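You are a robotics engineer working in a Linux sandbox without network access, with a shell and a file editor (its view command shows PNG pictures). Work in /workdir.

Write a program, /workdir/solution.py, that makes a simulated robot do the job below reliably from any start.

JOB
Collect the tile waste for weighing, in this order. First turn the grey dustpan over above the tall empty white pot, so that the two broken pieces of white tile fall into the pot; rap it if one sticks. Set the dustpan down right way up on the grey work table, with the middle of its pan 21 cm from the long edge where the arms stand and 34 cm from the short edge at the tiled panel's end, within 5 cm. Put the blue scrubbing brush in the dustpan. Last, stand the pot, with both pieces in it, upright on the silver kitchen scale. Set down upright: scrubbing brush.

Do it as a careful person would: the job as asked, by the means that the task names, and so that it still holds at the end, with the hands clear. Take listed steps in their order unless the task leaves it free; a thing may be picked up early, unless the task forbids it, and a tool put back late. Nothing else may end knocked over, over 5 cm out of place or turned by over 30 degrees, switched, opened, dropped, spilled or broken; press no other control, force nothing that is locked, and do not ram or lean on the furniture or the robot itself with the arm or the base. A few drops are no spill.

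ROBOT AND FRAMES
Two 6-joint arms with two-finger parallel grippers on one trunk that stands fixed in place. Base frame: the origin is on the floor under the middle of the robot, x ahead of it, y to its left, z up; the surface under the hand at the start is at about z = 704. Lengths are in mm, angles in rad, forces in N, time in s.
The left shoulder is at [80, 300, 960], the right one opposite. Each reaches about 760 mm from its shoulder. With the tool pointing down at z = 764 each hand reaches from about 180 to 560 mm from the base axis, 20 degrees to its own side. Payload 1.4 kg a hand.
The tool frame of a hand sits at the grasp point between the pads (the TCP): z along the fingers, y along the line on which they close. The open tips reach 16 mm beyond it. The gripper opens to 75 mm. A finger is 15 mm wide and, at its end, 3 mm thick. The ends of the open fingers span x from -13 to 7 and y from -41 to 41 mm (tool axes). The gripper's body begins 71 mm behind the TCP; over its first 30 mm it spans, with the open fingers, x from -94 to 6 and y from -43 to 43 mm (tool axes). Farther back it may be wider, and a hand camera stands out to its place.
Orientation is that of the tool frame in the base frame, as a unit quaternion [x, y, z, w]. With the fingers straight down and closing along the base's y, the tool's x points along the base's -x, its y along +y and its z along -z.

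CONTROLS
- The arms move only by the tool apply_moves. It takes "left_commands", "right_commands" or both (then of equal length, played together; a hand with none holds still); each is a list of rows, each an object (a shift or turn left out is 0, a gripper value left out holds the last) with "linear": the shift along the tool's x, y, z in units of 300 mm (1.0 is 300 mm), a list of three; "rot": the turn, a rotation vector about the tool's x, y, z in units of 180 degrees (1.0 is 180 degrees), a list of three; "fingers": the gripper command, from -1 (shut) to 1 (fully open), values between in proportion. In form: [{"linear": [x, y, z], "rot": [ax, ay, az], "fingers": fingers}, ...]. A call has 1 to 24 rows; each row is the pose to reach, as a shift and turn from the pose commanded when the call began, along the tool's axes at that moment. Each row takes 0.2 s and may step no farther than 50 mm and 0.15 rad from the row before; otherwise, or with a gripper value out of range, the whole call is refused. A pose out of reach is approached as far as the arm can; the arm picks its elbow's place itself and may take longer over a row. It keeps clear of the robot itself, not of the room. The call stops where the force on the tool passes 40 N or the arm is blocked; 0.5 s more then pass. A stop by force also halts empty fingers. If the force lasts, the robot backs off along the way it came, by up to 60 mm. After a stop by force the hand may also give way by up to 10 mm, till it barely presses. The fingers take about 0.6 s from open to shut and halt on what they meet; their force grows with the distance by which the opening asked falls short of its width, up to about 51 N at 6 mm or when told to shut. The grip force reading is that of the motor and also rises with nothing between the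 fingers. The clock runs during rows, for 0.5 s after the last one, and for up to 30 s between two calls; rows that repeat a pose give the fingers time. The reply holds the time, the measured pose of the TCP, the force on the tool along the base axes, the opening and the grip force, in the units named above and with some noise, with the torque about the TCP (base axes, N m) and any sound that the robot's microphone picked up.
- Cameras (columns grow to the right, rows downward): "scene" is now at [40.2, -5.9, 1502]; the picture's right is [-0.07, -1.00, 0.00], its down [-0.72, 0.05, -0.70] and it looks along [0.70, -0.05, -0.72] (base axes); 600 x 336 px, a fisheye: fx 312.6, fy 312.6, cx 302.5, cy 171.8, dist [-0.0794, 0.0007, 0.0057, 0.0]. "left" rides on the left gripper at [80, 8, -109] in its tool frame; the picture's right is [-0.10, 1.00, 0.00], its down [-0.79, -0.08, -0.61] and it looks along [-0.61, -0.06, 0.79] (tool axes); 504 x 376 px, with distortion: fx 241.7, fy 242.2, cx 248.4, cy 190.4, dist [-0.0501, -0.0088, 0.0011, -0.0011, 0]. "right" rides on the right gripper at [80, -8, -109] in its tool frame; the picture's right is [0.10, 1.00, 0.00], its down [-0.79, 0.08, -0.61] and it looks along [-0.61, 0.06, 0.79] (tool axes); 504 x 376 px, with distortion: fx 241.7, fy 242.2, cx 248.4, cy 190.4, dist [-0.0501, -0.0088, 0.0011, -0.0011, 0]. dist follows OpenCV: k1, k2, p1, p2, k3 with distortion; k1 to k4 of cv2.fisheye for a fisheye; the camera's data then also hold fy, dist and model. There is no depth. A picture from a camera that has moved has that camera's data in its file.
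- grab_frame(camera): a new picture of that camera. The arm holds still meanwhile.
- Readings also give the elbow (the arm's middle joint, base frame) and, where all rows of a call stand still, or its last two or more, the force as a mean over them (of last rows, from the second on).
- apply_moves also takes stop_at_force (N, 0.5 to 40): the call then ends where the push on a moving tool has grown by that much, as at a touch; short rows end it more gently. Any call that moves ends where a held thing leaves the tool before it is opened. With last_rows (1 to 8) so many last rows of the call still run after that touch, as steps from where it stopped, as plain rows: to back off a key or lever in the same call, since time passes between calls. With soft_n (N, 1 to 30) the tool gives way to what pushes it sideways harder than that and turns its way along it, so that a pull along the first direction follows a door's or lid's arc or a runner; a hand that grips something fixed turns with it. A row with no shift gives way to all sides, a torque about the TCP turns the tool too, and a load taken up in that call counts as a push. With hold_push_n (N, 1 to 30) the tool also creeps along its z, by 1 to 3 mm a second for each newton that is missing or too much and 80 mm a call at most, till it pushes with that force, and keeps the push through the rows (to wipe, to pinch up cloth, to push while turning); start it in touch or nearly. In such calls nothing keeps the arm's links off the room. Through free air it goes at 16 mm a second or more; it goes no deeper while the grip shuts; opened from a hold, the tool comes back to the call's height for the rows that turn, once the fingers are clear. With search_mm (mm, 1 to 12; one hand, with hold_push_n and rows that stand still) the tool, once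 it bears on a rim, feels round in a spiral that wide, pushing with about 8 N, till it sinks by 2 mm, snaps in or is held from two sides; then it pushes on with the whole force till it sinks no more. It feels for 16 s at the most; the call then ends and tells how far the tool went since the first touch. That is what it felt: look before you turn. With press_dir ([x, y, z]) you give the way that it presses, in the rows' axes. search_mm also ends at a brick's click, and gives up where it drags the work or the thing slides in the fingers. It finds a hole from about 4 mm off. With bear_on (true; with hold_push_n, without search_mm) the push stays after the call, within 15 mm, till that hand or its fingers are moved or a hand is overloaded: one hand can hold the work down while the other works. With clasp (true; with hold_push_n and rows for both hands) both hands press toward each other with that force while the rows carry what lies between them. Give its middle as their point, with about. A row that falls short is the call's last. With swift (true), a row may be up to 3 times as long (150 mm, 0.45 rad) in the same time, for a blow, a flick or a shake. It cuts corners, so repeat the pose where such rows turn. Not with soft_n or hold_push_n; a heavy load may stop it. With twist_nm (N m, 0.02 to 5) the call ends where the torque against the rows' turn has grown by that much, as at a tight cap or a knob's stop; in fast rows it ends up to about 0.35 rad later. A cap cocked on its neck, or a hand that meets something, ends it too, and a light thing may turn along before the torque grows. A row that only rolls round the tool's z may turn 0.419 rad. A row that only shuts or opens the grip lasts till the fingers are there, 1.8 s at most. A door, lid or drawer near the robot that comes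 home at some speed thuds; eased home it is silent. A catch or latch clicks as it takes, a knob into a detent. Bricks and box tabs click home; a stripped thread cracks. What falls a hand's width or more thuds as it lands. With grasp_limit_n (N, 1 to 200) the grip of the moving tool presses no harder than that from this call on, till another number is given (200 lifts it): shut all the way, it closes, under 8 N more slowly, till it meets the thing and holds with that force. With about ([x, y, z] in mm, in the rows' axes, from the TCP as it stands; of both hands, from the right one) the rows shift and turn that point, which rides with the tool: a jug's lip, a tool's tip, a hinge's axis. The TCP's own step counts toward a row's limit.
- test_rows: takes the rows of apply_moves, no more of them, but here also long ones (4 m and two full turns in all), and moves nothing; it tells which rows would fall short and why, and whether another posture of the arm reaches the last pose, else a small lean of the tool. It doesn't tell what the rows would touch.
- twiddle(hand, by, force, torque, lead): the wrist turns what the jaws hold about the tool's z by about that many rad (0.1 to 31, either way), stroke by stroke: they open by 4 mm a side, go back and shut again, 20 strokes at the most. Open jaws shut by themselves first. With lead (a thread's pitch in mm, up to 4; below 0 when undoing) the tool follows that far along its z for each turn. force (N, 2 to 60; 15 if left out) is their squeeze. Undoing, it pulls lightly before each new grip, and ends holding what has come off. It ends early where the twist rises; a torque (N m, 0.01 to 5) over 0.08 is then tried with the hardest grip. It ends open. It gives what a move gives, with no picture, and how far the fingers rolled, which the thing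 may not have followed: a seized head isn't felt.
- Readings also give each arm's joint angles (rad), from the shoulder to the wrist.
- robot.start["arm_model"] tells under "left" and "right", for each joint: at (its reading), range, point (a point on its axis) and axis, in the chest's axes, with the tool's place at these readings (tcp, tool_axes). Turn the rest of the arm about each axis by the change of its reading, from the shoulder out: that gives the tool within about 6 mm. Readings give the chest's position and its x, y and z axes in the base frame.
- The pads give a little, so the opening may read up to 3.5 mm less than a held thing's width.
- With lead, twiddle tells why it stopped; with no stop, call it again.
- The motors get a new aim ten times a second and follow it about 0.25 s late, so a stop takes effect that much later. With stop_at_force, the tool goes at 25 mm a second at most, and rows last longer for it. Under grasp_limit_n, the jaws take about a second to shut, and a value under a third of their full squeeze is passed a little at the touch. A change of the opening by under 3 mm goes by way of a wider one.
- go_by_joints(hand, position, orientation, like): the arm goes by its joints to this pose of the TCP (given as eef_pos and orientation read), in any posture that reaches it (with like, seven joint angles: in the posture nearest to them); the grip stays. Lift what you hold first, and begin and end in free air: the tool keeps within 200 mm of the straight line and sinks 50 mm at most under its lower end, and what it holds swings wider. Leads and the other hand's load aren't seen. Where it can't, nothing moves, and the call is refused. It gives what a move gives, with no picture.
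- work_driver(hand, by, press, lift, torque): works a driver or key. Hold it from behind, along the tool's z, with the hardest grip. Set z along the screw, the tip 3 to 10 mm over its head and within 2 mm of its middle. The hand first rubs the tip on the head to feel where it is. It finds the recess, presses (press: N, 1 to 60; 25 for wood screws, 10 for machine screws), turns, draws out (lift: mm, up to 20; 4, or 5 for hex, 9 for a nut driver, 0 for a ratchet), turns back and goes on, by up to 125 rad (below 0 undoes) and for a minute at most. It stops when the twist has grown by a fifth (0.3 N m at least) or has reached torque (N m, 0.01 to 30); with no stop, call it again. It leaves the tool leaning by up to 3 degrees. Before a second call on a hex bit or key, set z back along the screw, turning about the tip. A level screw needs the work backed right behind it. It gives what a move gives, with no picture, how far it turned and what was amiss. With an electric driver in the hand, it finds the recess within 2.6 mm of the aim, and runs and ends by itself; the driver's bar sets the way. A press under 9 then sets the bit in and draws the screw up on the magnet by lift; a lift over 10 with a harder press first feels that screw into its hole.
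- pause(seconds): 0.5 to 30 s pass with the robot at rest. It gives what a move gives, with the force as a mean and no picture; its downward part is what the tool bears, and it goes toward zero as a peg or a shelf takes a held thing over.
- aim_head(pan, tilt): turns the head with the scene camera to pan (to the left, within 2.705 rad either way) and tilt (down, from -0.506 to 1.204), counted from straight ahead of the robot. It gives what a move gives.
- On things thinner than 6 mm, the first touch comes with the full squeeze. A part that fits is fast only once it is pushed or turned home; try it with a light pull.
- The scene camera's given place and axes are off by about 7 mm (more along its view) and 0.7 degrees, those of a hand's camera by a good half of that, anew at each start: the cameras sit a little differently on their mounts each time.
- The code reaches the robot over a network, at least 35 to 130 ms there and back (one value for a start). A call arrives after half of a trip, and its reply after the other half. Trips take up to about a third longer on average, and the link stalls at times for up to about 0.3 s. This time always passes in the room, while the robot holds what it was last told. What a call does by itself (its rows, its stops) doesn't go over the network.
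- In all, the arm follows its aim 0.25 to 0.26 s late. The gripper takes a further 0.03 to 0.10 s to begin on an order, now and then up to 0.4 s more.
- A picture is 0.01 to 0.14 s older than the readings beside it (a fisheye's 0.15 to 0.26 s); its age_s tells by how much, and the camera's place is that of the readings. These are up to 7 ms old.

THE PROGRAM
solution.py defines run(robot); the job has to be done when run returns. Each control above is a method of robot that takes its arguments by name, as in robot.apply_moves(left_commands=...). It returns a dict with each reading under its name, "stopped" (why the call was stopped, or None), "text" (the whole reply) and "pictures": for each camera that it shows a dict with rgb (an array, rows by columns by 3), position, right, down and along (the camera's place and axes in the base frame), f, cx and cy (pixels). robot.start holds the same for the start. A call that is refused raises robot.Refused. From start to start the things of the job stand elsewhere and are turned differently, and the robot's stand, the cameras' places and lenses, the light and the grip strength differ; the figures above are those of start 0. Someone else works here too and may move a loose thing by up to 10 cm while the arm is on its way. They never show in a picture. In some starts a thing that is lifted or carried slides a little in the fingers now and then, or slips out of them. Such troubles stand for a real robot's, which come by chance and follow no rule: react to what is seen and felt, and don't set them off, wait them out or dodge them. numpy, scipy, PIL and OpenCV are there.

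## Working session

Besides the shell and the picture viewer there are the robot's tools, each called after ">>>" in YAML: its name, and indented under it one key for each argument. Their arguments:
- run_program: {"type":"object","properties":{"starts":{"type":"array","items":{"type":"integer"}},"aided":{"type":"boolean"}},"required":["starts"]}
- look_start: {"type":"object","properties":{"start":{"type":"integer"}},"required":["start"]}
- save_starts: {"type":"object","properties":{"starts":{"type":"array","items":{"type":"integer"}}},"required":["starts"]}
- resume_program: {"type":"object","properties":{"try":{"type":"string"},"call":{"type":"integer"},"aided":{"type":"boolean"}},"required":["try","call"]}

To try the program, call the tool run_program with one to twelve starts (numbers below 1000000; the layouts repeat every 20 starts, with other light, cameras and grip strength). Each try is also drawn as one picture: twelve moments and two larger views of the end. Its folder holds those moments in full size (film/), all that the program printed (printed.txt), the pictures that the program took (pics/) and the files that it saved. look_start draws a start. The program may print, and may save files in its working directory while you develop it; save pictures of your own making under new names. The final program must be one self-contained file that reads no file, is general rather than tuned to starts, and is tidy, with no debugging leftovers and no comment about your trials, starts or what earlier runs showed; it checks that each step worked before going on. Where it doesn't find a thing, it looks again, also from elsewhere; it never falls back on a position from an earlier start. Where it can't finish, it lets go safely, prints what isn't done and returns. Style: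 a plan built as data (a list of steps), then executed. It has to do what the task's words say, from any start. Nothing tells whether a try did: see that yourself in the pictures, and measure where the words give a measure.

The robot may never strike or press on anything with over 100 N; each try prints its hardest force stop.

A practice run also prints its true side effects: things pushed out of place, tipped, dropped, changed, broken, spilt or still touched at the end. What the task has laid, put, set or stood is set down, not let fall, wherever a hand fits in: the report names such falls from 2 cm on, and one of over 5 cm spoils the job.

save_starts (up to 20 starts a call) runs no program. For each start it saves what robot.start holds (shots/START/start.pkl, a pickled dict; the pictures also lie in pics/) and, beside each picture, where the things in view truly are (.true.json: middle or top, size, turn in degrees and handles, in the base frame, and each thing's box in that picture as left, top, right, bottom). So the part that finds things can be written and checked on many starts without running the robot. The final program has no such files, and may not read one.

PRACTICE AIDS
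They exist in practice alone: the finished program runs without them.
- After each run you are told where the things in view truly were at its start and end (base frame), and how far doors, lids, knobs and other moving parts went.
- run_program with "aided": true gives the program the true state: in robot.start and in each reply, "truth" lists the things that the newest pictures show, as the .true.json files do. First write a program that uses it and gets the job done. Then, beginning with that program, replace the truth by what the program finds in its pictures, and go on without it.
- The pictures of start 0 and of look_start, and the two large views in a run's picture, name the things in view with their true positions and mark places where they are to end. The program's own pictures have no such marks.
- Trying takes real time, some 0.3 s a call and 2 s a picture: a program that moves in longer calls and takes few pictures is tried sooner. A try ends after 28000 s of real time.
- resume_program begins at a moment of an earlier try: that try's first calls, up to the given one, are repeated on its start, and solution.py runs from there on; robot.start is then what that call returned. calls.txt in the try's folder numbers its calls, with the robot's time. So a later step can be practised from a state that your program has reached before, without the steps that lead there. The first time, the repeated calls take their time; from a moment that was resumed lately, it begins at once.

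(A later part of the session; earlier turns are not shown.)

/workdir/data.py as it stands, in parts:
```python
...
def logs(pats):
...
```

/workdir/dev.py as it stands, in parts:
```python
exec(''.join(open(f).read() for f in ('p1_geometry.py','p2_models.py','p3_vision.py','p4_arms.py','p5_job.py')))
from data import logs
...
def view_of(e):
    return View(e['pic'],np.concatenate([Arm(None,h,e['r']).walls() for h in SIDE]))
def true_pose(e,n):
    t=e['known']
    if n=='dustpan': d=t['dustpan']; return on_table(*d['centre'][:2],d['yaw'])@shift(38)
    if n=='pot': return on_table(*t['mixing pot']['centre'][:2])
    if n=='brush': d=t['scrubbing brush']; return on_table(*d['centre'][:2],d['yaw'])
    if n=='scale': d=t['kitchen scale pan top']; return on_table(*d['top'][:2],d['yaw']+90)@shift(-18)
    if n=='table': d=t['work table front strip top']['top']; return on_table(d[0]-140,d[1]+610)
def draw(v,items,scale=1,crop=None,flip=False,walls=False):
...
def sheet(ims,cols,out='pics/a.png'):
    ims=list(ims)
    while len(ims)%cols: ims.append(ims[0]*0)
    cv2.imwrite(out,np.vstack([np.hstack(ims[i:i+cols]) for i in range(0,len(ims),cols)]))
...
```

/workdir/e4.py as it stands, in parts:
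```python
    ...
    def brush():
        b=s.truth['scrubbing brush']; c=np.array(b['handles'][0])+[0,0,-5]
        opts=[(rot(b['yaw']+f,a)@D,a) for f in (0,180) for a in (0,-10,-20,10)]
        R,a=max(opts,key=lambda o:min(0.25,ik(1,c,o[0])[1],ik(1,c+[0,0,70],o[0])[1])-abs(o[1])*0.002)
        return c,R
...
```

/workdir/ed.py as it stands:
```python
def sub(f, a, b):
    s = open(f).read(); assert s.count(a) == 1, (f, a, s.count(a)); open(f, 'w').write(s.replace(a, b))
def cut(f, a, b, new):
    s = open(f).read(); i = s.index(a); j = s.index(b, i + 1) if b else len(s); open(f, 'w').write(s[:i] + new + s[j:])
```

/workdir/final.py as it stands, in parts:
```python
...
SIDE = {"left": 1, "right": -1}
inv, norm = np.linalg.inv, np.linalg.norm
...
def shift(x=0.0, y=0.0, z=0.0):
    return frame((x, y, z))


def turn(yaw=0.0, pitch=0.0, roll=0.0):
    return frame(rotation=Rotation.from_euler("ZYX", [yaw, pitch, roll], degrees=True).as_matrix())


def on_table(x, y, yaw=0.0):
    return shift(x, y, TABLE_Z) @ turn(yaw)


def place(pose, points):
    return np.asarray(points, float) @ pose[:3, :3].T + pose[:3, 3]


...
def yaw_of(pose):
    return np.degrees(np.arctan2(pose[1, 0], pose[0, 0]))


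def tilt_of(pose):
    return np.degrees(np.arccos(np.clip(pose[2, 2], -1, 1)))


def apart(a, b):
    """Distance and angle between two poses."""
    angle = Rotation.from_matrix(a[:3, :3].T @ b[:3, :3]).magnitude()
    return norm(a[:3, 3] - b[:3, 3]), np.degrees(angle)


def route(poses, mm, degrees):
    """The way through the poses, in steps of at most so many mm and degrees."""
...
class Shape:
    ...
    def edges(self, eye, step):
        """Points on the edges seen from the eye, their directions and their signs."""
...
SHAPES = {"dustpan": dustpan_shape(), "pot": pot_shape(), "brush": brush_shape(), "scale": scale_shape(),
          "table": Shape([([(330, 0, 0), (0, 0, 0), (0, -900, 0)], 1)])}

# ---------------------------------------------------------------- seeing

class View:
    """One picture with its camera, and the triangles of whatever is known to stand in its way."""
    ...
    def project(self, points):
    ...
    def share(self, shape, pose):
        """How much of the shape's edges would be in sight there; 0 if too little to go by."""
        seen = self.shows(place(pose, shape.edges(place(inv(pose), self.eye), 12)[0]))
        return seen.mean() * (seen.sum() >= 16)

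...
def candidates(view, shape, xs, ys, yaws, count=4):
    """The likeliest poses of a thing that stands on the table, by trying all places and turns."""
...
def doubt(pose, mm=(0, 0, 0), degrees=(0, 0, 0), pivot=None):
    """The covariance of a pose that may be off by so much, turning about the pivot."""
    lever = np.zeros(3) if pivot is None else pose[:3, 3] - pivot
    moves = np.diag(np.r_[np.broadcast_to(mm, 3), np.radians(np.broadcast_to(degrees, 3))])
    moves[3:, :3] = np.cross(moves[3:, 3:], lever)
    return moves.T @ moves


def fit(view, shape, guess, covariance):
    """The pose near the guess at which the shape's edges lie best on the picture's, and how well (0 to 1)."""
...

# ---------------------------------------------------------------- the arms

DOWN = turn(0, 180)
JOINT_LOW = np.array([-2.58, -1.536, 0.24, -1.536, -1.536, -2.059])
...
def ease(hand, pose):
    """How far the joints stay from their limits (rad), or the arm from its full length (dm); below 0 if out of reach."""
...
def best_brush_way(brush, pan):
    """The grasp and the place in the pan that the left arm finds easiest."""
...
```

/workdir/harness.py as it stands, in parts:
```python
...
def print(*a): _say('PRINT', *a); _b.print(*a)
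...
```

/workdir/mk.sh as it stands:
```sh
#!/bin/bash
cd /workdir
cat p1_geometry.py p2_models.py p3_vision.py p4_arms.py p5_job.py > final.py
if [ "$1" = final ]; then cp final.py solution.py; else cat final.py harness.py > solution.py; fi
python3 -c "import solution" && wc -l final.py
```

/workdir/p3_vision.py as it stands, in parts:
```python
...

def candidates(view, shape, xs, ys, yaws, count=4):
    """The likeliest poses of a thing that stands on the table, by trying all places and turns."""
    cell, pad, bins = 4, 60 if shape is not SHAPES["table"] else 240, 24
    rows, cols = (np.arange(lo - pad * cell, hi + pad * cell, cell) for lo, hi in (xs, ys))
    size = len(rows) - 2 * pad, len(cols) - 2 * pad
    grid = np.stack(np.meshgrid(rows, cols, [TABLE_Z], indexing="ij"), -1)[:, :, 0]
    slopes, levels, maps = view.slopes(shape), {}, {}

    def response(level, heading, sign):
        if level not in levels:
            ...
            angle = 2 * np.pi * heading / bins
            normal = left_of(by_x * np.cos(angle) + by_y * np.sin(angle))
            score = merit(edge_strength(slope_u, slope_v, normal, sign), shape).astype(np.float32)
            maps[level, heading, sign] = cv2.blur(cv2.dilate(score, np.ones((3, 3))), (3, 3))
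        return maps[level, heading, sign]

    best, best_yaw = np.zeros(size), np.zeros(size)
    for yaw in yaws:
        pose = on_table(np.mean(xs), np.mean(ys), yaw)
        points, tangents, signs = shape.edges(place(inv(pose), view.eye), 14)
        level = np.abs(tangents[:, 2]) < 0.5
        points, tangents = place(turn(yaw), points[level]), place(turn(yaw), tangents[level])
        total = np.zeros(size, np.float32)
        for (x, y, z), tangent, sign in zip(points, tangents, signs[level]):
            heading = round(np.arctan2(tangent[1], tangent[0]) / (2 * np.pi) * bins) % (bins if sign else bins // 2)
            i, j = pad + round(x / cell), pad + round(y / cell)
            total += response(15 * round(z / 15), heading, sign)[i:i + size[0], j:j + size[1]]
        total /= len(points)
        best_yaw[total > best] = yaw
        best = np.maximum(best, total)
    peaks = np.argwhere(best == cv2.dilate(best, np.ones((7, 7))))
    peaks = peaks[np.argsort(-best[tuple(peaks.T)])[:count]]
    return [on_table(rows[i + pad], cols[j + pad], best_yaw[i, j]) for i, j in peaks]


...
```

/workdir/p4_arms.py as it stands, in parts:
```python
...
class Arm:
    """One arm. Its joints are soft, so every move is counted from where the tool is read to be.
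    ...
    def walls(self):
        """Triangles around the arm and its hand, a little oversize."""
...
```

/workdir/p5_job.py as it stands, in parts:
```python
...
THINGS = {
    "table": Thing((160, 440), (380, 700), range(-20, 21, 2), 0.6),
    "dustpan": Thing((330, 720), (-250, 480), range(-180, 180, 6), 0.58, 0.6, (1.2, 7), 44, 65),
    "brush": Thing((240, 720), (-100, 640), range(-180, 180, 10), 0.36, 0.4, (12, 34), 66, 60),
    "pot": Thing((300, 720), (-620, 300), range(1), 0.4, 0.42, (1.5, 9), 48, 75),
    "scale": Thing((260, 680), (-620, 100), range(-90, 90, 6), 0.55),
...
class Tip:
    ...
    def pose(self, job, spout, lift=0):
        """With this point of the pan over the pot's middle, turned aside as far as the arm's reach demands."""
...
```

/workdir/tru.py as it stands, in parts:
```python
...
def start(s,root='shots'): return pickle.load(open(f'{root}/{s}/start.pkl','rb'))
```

View /workdir/pics/a.png

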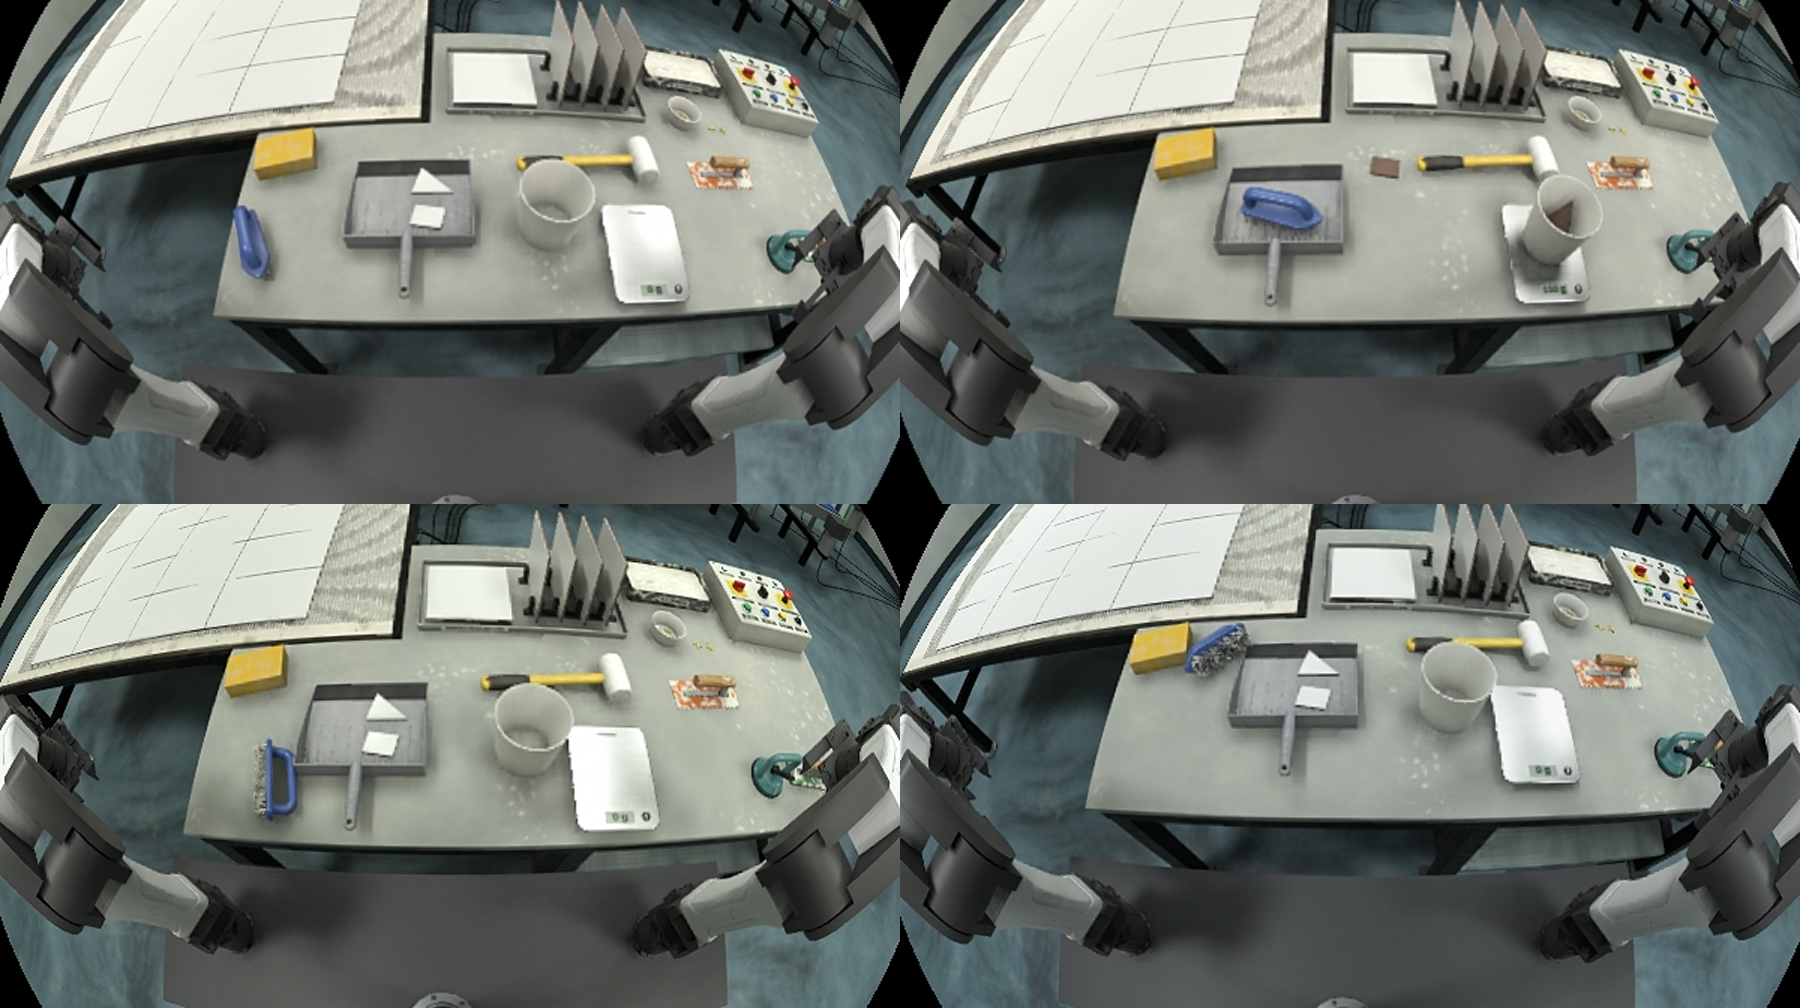

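```bash
cd /workdir && cat data.py | head -40 && cat > x10.py <<'E'
from dev import *
import pickle,json,glob
def tru(s):
    K={}
    for f in glob.glob(f'shots/{s}/pics/*.true.json'):
        t=json.load(open(f)); t=t['things'] if isinstance(t,dict) else t
        for x in t: K[x['name']+(' top' if 'top' in x else '')]=x
    return K
for s in range(0,20,2):
    S=pickle.load(open(f'shots/{s}/start.pkl','rb')); K=tru(s); out=f'{s}'
    for cam,names in (('left',('dustpan','brush','pot','table')),('right',('pot','scale'))):
        v=View(S['pictures'][cam],np.concatenate([Arm(None,h,S).walls() for h in SIDE]))
        for n in names:
            th,sh=THINGS[n],SHAPES[n]; T=true_pose(dict(known=K),n); fits=[]
            for g in candidates(v,sh,th.xs,th.ys,th.yaws):
                p,q=fit(v,sh,g,doubt(g,(6,6,2),(.4,.4,3))+doubt(g,3,3,v.eye)+doubt(g,12))
                fits.append((q*min(1,v.share(sh,p)/.45),apart(p,T)[0]))
            good=max([f for f in fits if f[1]<60] or [(0,0)]); bad=max([f for f in fits if f[1]>=60] or [(0,0)])
            out+=f' | {cam[0]} {n} sh{v.share(sh,T):.1f} {good[0]:.2f}@{good[1]:.0f} x{bad[0]:.2f}'
    print(out,flush=True)
E
time python3 x10.py
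```

```text
import pickle,glob
def logs(pats):
    for pat in pats:
        for r in sorted(glob.glob('runs/'+pat)):
            try: L=pickle.load(open(r+'/log.pkl','rb'))
            except Exception: continue
            known={}
            for i,e in enumerate(L):
                known={**known,**e['truth']}; e['known']=known; e['id']=r[5:]+':%d'%i; yield e
0 | l dustpan sh0.8 0.79@4 x0.46 | l brush sh0.6 0.81@10 x0.00 | l pot sh0.2 0.00@0 x0.21 | l table sh0.2 0.00@0 x0.58 | r pot sh0.5 0.00@0 x0.26 | r scale sh0.7 0.79@18 x0.62
2 | l dustpan sh0.8 0.76@13 x0.44 | l brush sh0.5 0.14@57 x0.00 | l pot sh0.0 0.00@0 x0.27 | l table sh0.2 0.00@0 x0.57 | r pot sh0.6 0.00@0 x0.26 | r scale sh0.6 0.00@0 x0.66
4 | l dustpan sh0.8 0.71@15 x0.52 | l brush sh0.7 0.79@15 x0.00 | l pot sh0.0 0.00@0 x0.19 | l table sh0.2 0.00@0 x0.54 | r pot sh0.7 0.00@0 x0.00 | r scale sh0.7 0.00@0 x0.72
6 | l dustpan sh0.7 0.80@4 x0.50 | l brush sh0.6 0.68@16 x0.26 | l pot sh0.3 0.00@0 x0.34 | l table sh0.7 0.70@17 x0.55 | r pot sh0.6 0.74@13 x0.00 | r scale sh0.7 0.72@3 x0.32
8 | l dustpan sh0.6 0.79@9 x0.37 | l brush sh0.5 0.86@11 x0.23 | l pot sh0.0 0.00@0 x0.34 | l table sh0.6 0.76@22 x0.76 | r pot sh0.8 0.72@12 x0.00 | r scale sh0.9 0.81@2 x0.67
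10 | l dustpan sh0.7 0.76@34 x0.35 | l brush sh0.7 0.77@5 x0.17 | l pot sh0.0 0.00@0 x0.00 | l table sh0.3 0.39@14 x0.47 | r pot sh0.6 0.74@13 x0.22 | r scale sh0.7 0.82@19 x0.39
12 | l dustpan sh0.7 0.73@26 x0.49 | l brush sh0.6 0.73@23 x0.00 | l pot sh0.0 0.00@0 x0.42 | l table sh0.3 0.92@43 x0.69 | r pot sh0.4 0.00@0 x0.00 | r scale sh0.8 0.69@12 x0.32
14 | l dustpan sh0.6 0.73@24 x0.44 | l brush sh1.0 0.69@19 x0.00 | l pot sh0.4 0.00@0 x0.22 | l table sh0.7 0.64@14 x0.64 | r pot sh0.5 0.71@12 x0.12 | r scale sh0.8 0.70@18 x0.00
16 | l dustpan sh0.7 0.73@21 x0.46 | l brush sh0.7 0.72@12 x0.00 | l pot sh0.0 0.00@0 x0.00 | l table sh0.3 0.59@31 x0.25 | r pot sh0.5 0.00@0 x0.00 | r scale sh0.8 0.69@13 x0.62
18 | l dustpan sh0.7 0.77@6 x0.38 | l brush sh0.7 0.85@19 x0.19 | l pot sh0.0 0.00@0 x0.19 | l table sh0.2 0.00@0 x0.56 | r pot sh0.8 0.77@13 x0.10 | r scale sh0.6 0.87@14 x0.35
real	1m42.707s
user	1m56.072s
sys	0m3.187s
```

```bash
cd /workdir && cat > e8.py <<'E'
from ed import *
f='p3_vision.py'
sub(f,'''def candidates(view, shape, xs, ys, yaws, count=4):
    """The likeliest poses of a thing that stands on the table, by trying all places and turns."""''','''def candidates(view, shape, rest, xs, ys, yaws, count=4):
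    """The likeliest poses of a thing that rests on the table in this way, by trying all places and turns."""''')
cut(f,'        pose = on_table(np.mean(xs), np.mean(ys), yaw)','        total = np.zeros(size','''        pose = turn(yaw) @ rest
        points, tangents, signs = shape.edges(place(inv(on_table(np.mean(xs), np.mean(ys)) @ pose), view.eye), 14)
        points, tangents = place(pose, points), tangents @ pose[:3, :3].T
        level = np.abs(tangents[:, 2]) < 0.5
''')
sub(f,'zip(points, tangents, signs[level]):','zip(points[level], tangents[level], signs[level]):')
sub(f,'total /= len(points)','total /= level.sum()')
sub(f,'cols[j + pad], best_yaw[i, j]) for i, j in peaks]','cols[j + pad], best_yaw[i, j]) @ rest for i, j in peaks]')
E
python3 e8.py && cat > x11.py <<'E'
from dev import *
import sys
RESTS=[np.eye(4)]+[shift(z=26)@turn(0,0,r)@shift(z=-42) for r in(106,-106)]
th,sh=THINGS['brush'],SHAPES['brush']; ims=[]
for e in logs(sys.argv[1:]):
    if e['cam']!='scene' or not('survey' in e['tag'] or e['tag'] in('','_state')) or 'scrubbing brush' not in e['truth']: continue
    d=e['truth']['scrubbing brush']
    if sys.argv[1][:3]=='029' and d['tilt']<3: continue
    v=view_of(e); out=f"{e['id']} t{d['tilt']}"; t0=time.time(); B=[]
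    for rest in RESTS:
        fits=[]
        for g in candidates(v,sh,rest,th.xs,th.ys,th.yaws,2):
            p,q=fit(v,sh,g,doubt(g,(6,6,2),(.4,.4,3))); fits.append((q*min(1,v.share(sh,p)/.45),p))
        q,p=max(fits,key=lambda f:f[0]); out+=f" | {q:.2f} {(place(p,(0,0,42))-d['centre']).round()} {(yaw_of(p)-d['yaw']+180)%360-180:.0f}"; B.append((q,p))
    print(out,'%.1fs'%(time.time()-t0),flush=True)
E
python3 x11.py '029*'
```

```text
029_start1:9 t24 | 0.49 [  3.  18. -11.] 0 | 0.42 [ 13.  17. -28.] 2 | 0.49 [  7.   8. -28.] -174 3.5s
029_start1:10 t24 | 0.48 [  3.  17. -11.] -0 | 0.41 [ 14.  19. -28.] 3 | 0.52 [  7.   8. -28.] -174 3.6s
029_start13:9 t106 | 0.35 [ 0.  6. 16.] -9 | 0.48 [19. 20. -0.] -1 | 0.37 [31.  4.  0.] 174 3.4s
029_start13:10 t106 | 0.37 [-8. 13. 15.] -6 | 0.47 [19. 20. -0.] -1 | 0.37 [32.  4.  0.] 174 3.8s
029_start15:14 t106 | 0.29 [-15.  27.  15.] 7 | 0.44 [-20.  16.  -1.] -4 | 0.42 [-2. 19. -0.] 173 3.8s
029_start15:15 t106 | 0.28 [-2. 43. 17.] -1 | 0.45 [-19.  16.  -0.] -5 | 0.43 [-2. 19. -1.] 173 3.6s
029_start19:9 t106 | 0.54 [-13. -22.  15.] 177 | 0.60 [  6. -10.  -2.] 178 | 0.60 [-14. -12.  -2.] -1 3.4s
029_start19:10 t106 | 0.54 [-12. -23.  16.] 177 | 0.59 [ 5. -9. -1.] 178 | 0.59 [-15. -11.  -1.] -1 4.1s
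029_start2:9 t106 | 0.50 [-9.  1. 16.] 0 | 0.74 [ 5. 16.  0.] 0 | 0.69 [-15.  11.  -0.] -180 3.7s
029_start2:10 t106 | 0.49 [-9.  2. 15.] 0 | 0.74 [ 4. 16.  0.] 1 | 0.69 [-15.  12.   0.] -180 3.6s
029_start21:10 t18 | 0.72 [-4. -7. -4.] -0 | 0.47 [ 14.  -5. -22.] 0 | 0.43 [ 36. -18. -21.] 178 3.6s
029_start21:11 t18 | 0.72 [-4. -7. -4.] -0 | 0.48 [ 14.  -6. -22.] -0 | 0.42 [ 36. -17. -22.] 179 3.6s
029_start8:10 t106 | 0.27 [-1. -9. 16.] -8 | 0.48 [11.  8. -1.] -2 | 0.28 [12.  2. -1.] -167 3.4s
029_start8:11 t106 | 0.26 [-1. -9. 16.] -8 | 0.46 [11.  7. -1.] -2 | 0.30 [12.  6. -1.] -172 3.4s
```

```bash
cd /workdir && cat > x12.py <<'E'
from dev import *
import sys
RESTS=[np.eye(4)]+[shift(z=26)@turn(0,0,r)@shift(z=-42) for r in(106,-106)]
th,sh=THINGS['brush'],SHAPES['brush']; ims=[]
for e in logs(['029*']):
    if e['id'] not in('029_start1:9','029_start13:9','029_start15:14','029_start19:9','029_start2:9','029_start21:10','029_start8:10'): continue
    d=e['truth']['scrubbing brush']; v=view_of(e); u=v.project(np.array(d['centre'])); c=np.r_[u-36,u+36].round()
    rest=RESTS[1] if d['tilt']>90 else RESTS[0]
    best=[]
    for rest in (RESTS[1:] if d['tilt']>90 else RESTS[:1]):
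        g=on_table(0,0,d['yaw'])@rest; g=shift(*(d['centre']-place(g,(0,0,42))))@g
        p,q=fit(v,sh,g,doubt(g,8,(3,3,3) if d['tilt']>90 else (12,12,3))); best.append((q,p))
    q,p=max(best,key=lambda f:f[0]); print(e['id'],d,q,Rotation.from_matrix(p[:3,:3]).as_euler('ZYX',degrees=True))
    ims+=[draw(v,[],6,c),draw(v,[('brush',p,(0,0,255))],6,c)]
sheet(ims,4)
E
python3 x12.py
```

```text
029_start1:9 {'name': 'scrubbing brush', 'centre': [620.0, 125.0, 757.0], 'size': [163.0, 63.0, 84.0], 'yaw': 54.0, 'tilt': 24, 'foot_top_z': [704.0, 810.0], 'handles': [[625.0, 109.0, 787.0]]} 0.6167201780179 [54.2 -0.7 27.1]Traceback (most recent call last):
  File "/workdir/x12.py", line 14, in <module>
    ims+=[draw(v,[],6,c),draw(v,[('brush',p,(0,0,255))],6,c)]
          ~~~~^^^^^^^^^^
  File "/workdir/dev.py", line 25, in draw
    if crop: im=im[int(crop[1]*scale):int(crop[3]*scale),int(crop[0]*scale):int(crop[2]*scale)]
       ^^^^
ValueError: The truth value of an array with more than one element is ambiguous. Use a.any() or a.all()
```

```bash
cd /workdir && sed -i 's/c=np.r_\[u-36,u+36\].round()/c=list(np.r_[u.round()-36,u.round()+36])/; s/print(e\[.id.\],d,q,/print(e["id"],d["yaw"],d["foot_top_z"],np.array(d["handles"][0])-d["centre"],round(q,2),/' x12.py && python3 x12.py
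```

```text
029_start1:9 54.0 [704.0, 810.0] [  5. -16.  30.] 0.62 [54.2 -0.7 27.1]
029_start13:9 136.0 [683.0, 777.0] [ 29.  17. -10.] 0.48 [134.8  -2.3 104.3]
029_start15:14 -162.0 [683.0, 777.0] [ -1.  33. -10.] 0.44 [-162.1   -2.9  105.9]
029_start19:9 -173.0 [683.0, 777.0] [ 13. -31. -10.] 0.68 [-173.5   -1.8 -104.6]
029_start2:9 10.0 [683.0, 777.0] [ -4. -33. -10.] 0.74 [  9.6  -1.2 106.5]
029_start21:10 140.0 [701.0, 803.0] [14.  1. 31.] 0.81 [140.3  -1.7  19.7]
029_start8:10 148.0 [683.0, 777.0] [ 24.  22. -10.] 0.48 [147.3  -2.  105.7]
```

View /workdir/pics/a.png

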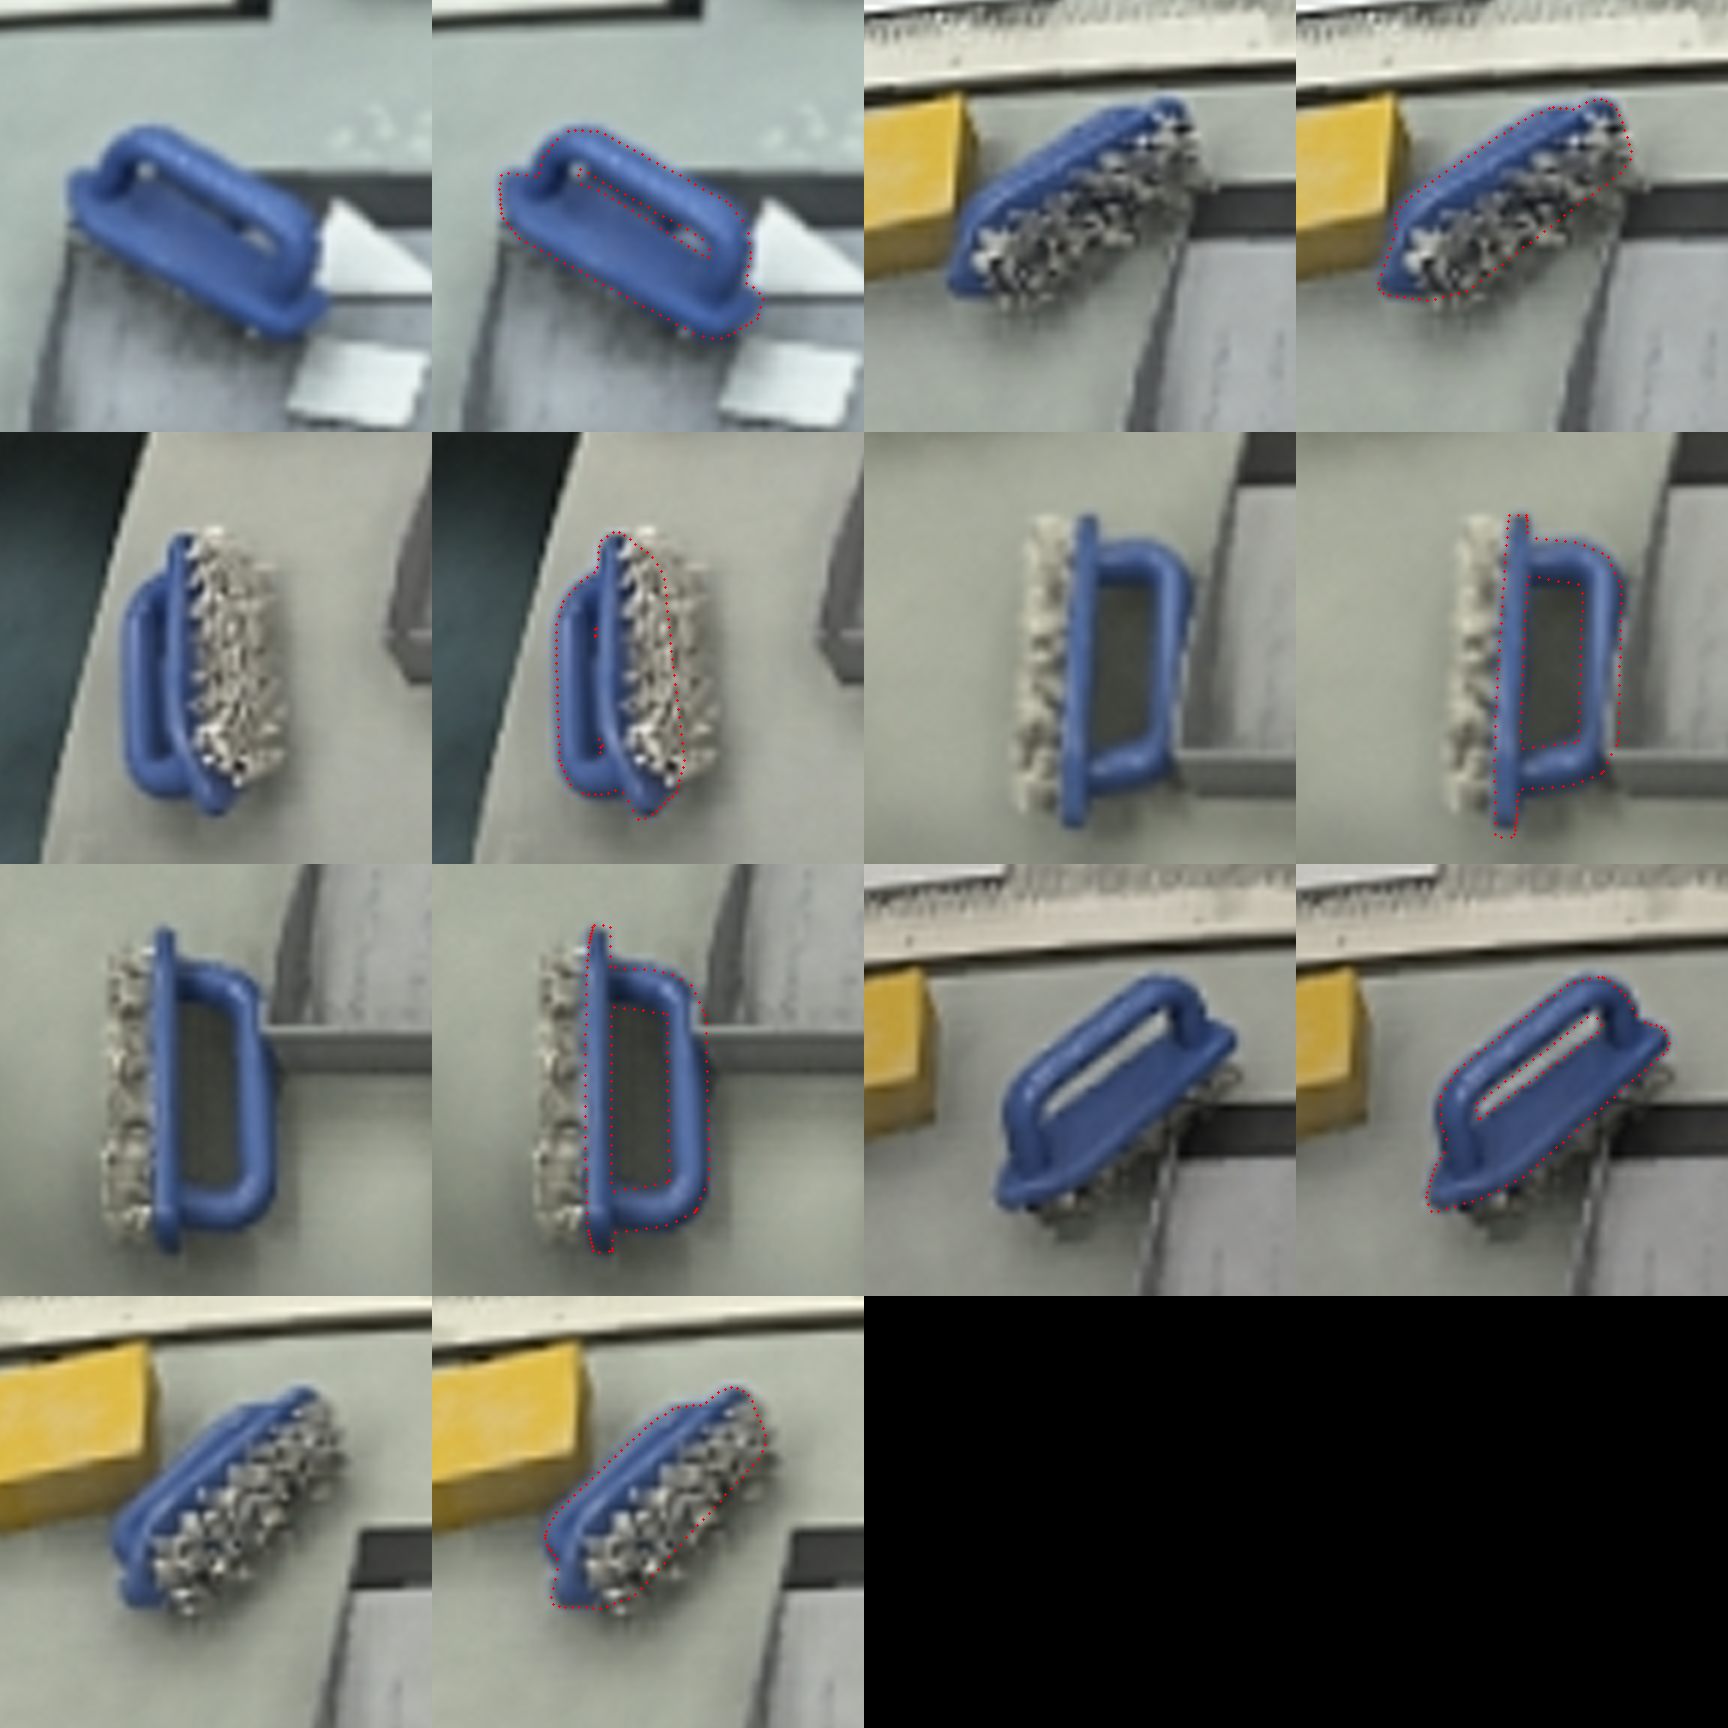

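```bash
cd /workdir && git -C /workdir status >/dev/null 2>&1; cp old/final_028.py /tmp/f.py; python3 - <<'E'
# restore the simpler candidates()
s=open('/tmp/f.py').read()
i=s.index('\n\n# ---------------------------------------------------------------- seeing'); j=s.index('\n\n# ---------------------------------------------------------------- the arms')
open('p3_vision.py','w').write(s[i:j])
E
./mk.sh final; diff final.py old/final_028.py && echo same
cat > x13.py <<'E'
from dev import *
import pickle,json,glob
def tru(s):
    K={}
    for f in glob.glob(f'shots/{s}/pics/*.true.json'):
        t=json.load(open(f)); t=t['things'] if isinstance(t,dict) else t
        for x in t: K[x['name']+(' top' if 'top' in x else '')]=x
    return K
old=brush_way
def new(brush, grasp, spot):
    start, end = shift(z=80) @ brush @ grasp, shift(z=80) @ spot @ grasp
    swing = yaw_of(end @ DOWN) - yaw_of(start @ DOWN)
    return [brush @ grasp, start]+[shift(z=80)@brush@turn(swing*k/2)@grasp for k in(1,2)]+[ end, spot @ grasp]
if __name__=='__main__':
  for s in range(20):
    K=dict(known=tru(s)); b=true_pose(K,'brush'); pan=true_pose(K,'table')@shift(200,-340); out=f"{s} brush in pan frame {place(inv(pan),b[:3,3])[:2].round()} yaw {yaw_of(b):.0f} pan {pan[:2,3]}"
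    for w in(old,new):
        brush_way=w; g,sp=best_brush_way(b,pan); way=w(b,g,sp)
        out+=f" | {min(ease('left',p) for p in route(way[1:],40,10)):.2f} {Rotation.from_matrix((g@DOWN)[:3,:3]).as_euler('ZYX',degrees=True).round()} skew {(yaw_of(sp)%180)-90:.0f} swing {yaw_of(way[-1]@DOWN)-yaw_of(way[1]@DOWN):.0f}"
    print(out,flush=True)
E
python3 x13.py
```

```text
943 final.py
same
0 brush in pan frame [-98. 224.] yaw -160 pan [440. 250.] | 0.50 [180.  -0.   0.] skew 0 swing 70 | 0.50 [180.  -0.   0.] skew 0 swing 70
1 brush in pan frame [-20. 243.] yaw 116 pan [540. 200.] | 0.34 [ 0. 15.  0.] skew -0 swing -26 | -0.00 [ 0. 15.  0.] skew -0 swing -26
2 brush in pan frame [-120.  244.] yaw -31 pan [440. 200.] | 0.52 [ 0. -0.  0.] skew 0 swing -59 | 0.09 [ 0. -0.  0.] skew 0 swing -59
3 brush in pan frame [-62. 242.] yaw -26 pan [540. 150.] | 0.43 [-0.  0. 12.] skew 0 swing -64 | 0.34 [-0.  0. 12.] skew 0 swing -64
4 brush in pan frame [-86. 245.] yaw 179 pan [440. 250.] | 0.54 [180.  -0.   0.] skew -0 swing -89 | 0.04 [180.  -0.   0.] skew -0 swing -89
5 brush in pan frame [ 63. 255.] yaw 85 pan [440. 250.] | 0.33 [  0. -15.   0.] skew -0 swing 5 | 0.33 [  0. -15.   0.] skew -0 swing 5
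6 brush in pan frame [-31. 256.] yaw 118 pan [540. 200.] | 0.34 [ 0. 15.  0.] skew -0 swing -28 | 0.03 [ 0. 15.  0.] skew -0 swing -28
7 brush in pan frame [-111.  186.] yaw -167 pan [440. 200.] | 0.37 [180.  -0.   0.] skew 0 swing 77 | 0.37 [180.  -0.   0.] skew 0 swing 77
8 brush in pan frame [ 14. 227.] yaw 155 pan [540. 150.] | 0.46 [180. -30.   0.] skew 16 swing -49 | 0.23 [180. -30.   0.] skew 16 swing -49
9 brush in pan frame [-77. 246.] yaw 59 pan [490. 200.] | 0.34 [ 0. -0.  0.] skew -0 swing 31 | 0.34 [ 0. -0.  0.] skew -0 swing 31
10 brush in pan frame [-45. 252.] yaw -156 pan [490. 150.] | 0.37 [180.  -0.   0.] skew -16 swing 50 | 0.37 [180.  -0.   0.] skew -16 swing 50
11 brush in pan frame [-102.  235.] yaw 135 pan [490. 250.] | 0.30 [ 0. -0.  0.] skew -0 swing -45 | 0.30 [ 0. -0.  0.] skew -0 swing -45
12 brush in pan frame [ -1. 237.] yaw 166 pan [490. 200.] | 0.47 [180. -15.   0.] skew -0 swing -76 | 0.19 [180. -15.   0.] skew -0 swing -76
13 brush in pan frame [ 44. 246.] yaw 87 pan [490. 200.] | 0.24 [180.  -0.   0.] skew -0 swing 3 | 0.24 [180.  -0.   0.] skew -0 swing 3
14 brush in pan frame [-84. 257.] yaw 4 pan [540. 250.] | 0.26 [ 0. -0.  0.] skew -0 swing 86 | 0.27 [ 0. -0.  0.] skew -0 swing 86
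15 brush in pan frame [-123.  241.] yaw -143 pan [490. 200.] | 0.38 [180.  -0.   0.] skew 0 swing 53 | 0.38 [180.  -0.   0.] skew 0 swing 53
16 brush in pan frame [-145.  241.] yaw 109 pan [490. 200.] | 0.34 [ 0. -0.  0.] skew -0 swing -19 | 0.34 [ 0. -0.  0.] skew -0 swing -19
17 brush in pan frame [  2. 230.] yaw 168 pan [490. 200.] | 0.47 [180. -15.   0.] skew -0 swing -78 | 0.21 [180. -15.   0.] skew -0 swing -78
18 brush in pan frame [ 15. 260.] yaw 18 pan [440. 150.] | 0.42 [ 0. -0.  0.] skew 0 swing -108 | 0.30 [ 0. -0.  0.] skew 0 swing -108
19 brush in pan frame [-114.  237.] yaw -144 pan [440. 200.] | 0.37 [180.  -0.   0.] skew 0 swing 54 | 0.37 [180.  -0.   0.] skew 0 swing 54
```

```bash
cd /workdir && sed -i 's/brush_way=w; g/import dev; dev.brush_way=w; g/; s/for w in(old,new)/for w in(new,)/' x13.py && python3 x13.py
```

```text
0 brush in pan frame [-98. 224.] yaw -160 pan [440. 250.] | 0.50 [180.  -0.   0.] skew 0 swing 70
1 brush in pan frame [-20. 243.] yaw 116 pan [540. 200.] | 0.24 [ 0. -0.  0.] skew -0 swing -26
2 brush in pan frame [-120.  244.] yaw -31 pan [440. 200.] | 0.37 [ 0. -0.  0.] skew 16 swing -43
3 brush in pan frame [-62. 242.] yaw -26 pan [540. 150.] | 0.34 [-0.  0. 12.] skew 0 swing -64
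4 brush in pan frame [-86. 245.] yaw 179 pan [440. 250.] | 0.50 [180.  -0.   0.] skew 0 swing 91
5 brush in pan frame [ 63. 255.] yaw 85 pan [440. 250.] | 0.33 [  0. -15.   0.] skew -0 swing 5
6 brush in pan frame [-31. 256.] yaw 118 pan [540. 200.] | 0.24 [ 0. -0.  0.] skew -0 swing -28
7 brush in pan frame [-111.  186.] yaw -167 pan [440. 200.] | 0.37 [180.  -0.   0.] skew 0 swing 77
8 brush in pan frame [ 14. 227.] yaw 155 pan [540. 150.] | 0.40 [180. -15.  12.] skew -0 swing -65
9 brush in pan frame [-77. 246.] yaw 59 pan [490. 200.] | 0.34 [ 0. -0.  0.] skew -0 swing 31
10 brush in pan frame [-45. 252.] yaw -156 pan [490. 150.] | 0.37 [180.  -0.   0.] skew -16 swing 50
11 brush in pan frame [-102.  235.] yaw 135 pan [490. 250.] | 0.30 [ 0. -0.  0.] skew -0 swing -45
12 brush in pan frame [ -1. 237.] yaw 166 pan [490. 200.] | 0.40 [180. -15.   0.] skew 16 swing -60
13 brush in pan frame [ 44. 246.] yaw 87 pan [490. 200.] | 0.24 [180.  -0.   0.] skew -0 swing 3
14 brush in pan frame [-84. 257.] yaw 4 pan [540. 250.] | 0.27 [ 0. -0.  0.] skew -0 swing 86
15 brush in pan frame [-123.  241.] yaw -143 pan [490. 200.] | 0.38 [180.  -0.   0.] skew 0 swing 53
16 brush in pan frame [-145.  241.] yaw 109 pan [490. 200.] | 0.34 [ 0. -0.  0.] skew -0 swing -19
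17 brush in pan frame [  2. 230.] yaw 168 pan [490. 200.] | 0.40 [180. -15.   0.] skew 16 swing -62
18 brush in pan frame [ 15. 260.] yaw 18 pan [440. 150.] | 0.30 [ 0. -0.  0.] skew 0 swing -108
19 brush in pan frame [-114.  237.] yaw -144 pan [440. 200.] | 0.37 [180.  -0.   0.] skew 0 swing 54
```

```bash
cd /workdir && cat > x14.py <<'E'
from dev import *
import sys
sh=SHAPES['brush']; R=[]
for e in logs(['029*','028*','027*','026*','025*']):
    if e['cam']!='scene' or not('survey' in e['tag'] or e['tag'] in('','_state')) or 'scrubbing brush' not in e['truth']: continue
    d=e['truth']['scrubbing brush']; v=view_of(e)
    if 'eye' in e: v.eye=e['eye']
    F=[f for f in e['fits'] if f[0]=='brush']
    if F: _,_,_,p,q=max(F,key=lambda f:f[4])
    elif d['tilt']>3:
        th=THINGS['brush']; p,q=max([fit(v,sh,g,doubt(g,(6,6,2),(.4,.4,3))) for g in candidates(v,sh,th.xs,th.ys,th.yaws)],key=lambda f:f[1])
    else: continue
    p2,q2=fit(v,sh,p,doubt(p,(8,8,4),(12,12,3),place(p,(0,0,40))))
    R.append((d['tilt'],q,q2,tilt_of(p2)))
    if d['tilt']>3 or q2-q>.05 : print(e['id'],'t',d['tilt'],'%.2f %.2f tilt %.0f'%(q,q2,tilt_of(p2)),(place(p2,(0,0,42))-d['centre']).round())
R=np.array(R); U=R[R[:,0]<=3]; np.set_printoptions(precision=2); print(len(U),np.percentile(U[:,1],[0,5,50]),np.percentile(U[:,2]-U[:,1],[50,95,100]),np.percentile(U[:,3],[50,95,100]))
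E
time python3 x14.py
```

```text
029_start1:9 t 24 0.49 0.57 tilt 28 [  3.  17. -11.]
029_start1:10 t 24 0.49 0.54 tilt 27 [  9.  19. -10.]
029_start13:0 t 0 0.64 0.74 tilt 7 [ 9. 20.  5.]
029_start13:5 t 0 0.68 0.74 tilt 6 [ 9. 19.  7.]
029_start13:9 t 106 0.35 0.38 tilt 1 [ 2.  5. 16.]
029_start13:10 t 106 0.35 0.35 tilt 2 [-13.  10.  15.]
029_start15:14 t 106 0.29 0.30 tilt 5 [-21.  21.  13.]
029_start15:15 t 106 0.29 0.31 tilt 5 [-14.  30.  14.]
029_start19:9 t 106 0.54 0.57 tilt 8 [ -9. -21.  13.]
029_start19:10 t 106 0.58 0.58 tilt 5 [ -5. -16.  15.]
029_start2:9 t 106 0.50 0.53 tilt 4 [-12.  -0.  16.]
029_start2:10 t 106 0.52 0.52 tilt 6 [-8.  4. 17.]
029_start21:10 t 18 0.72 0.83 tilt 21 [ -4. -10.  -8.]
029_start21:11 t 18 0.70 0.81 tilt 21 [ 5. -6. -7.]
029_start8:10 t 106 0.27 0.28 tilt 8 [ -2. -10.  13.]
029_start8:11 t 106 0.30 0.31 tilt 1 [ -2. -16.  15.]
028_start123:26 t 0 0.75 0.82 tilt 4 [ 2. 12.  3.]
028_start125:0 t 0 0.64 0.73 tilt 7 [4. 6. 5.]
028_start126:19 t 0 0.69 0.76 tilt 12 [ 4. -2.  1.]
028_start126:25 t 0 0.71 0.77 tilt 7 [ 7. -2.  0.]
028_start133:0 t 0 0.57 0.65 tilt 9 [ 8. -0.  2.]
028_start133:6 t 0 0.66 0.72 tilt 8 [ 7. 12.  6.]
028_start133:20 t 0 0.65 0.72 tilt 8 [ 5. 12.  9.]
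028_start133:23 t 0 0.66 0.76 tilt 6 [ 7. 13.  6.]
028_start133:35 t 0 0.79 0.84 tilt 5 [5. 6. 8.]
027_start123:38 t 0 0.60 0.70 tilt 12 [ 3. 13. -0.]
027_start123:44 t 0 0.61 0.71 tilt 13 [ 0. 13.  3.]
026_start123:26 t 0 0.59 0.73 tilt 15 [ 2. 13.  2.]
026_start123:32 t 0 0.62 0.72 tilt 16 [ 0. 12.  5.]
177 [0.57 0.66 0.79] [0.01 0.07 0.14] [ 3.06  7.18 16.09]
real	0m29.210s
user	0m26.669s
sys	0m1.510s
```

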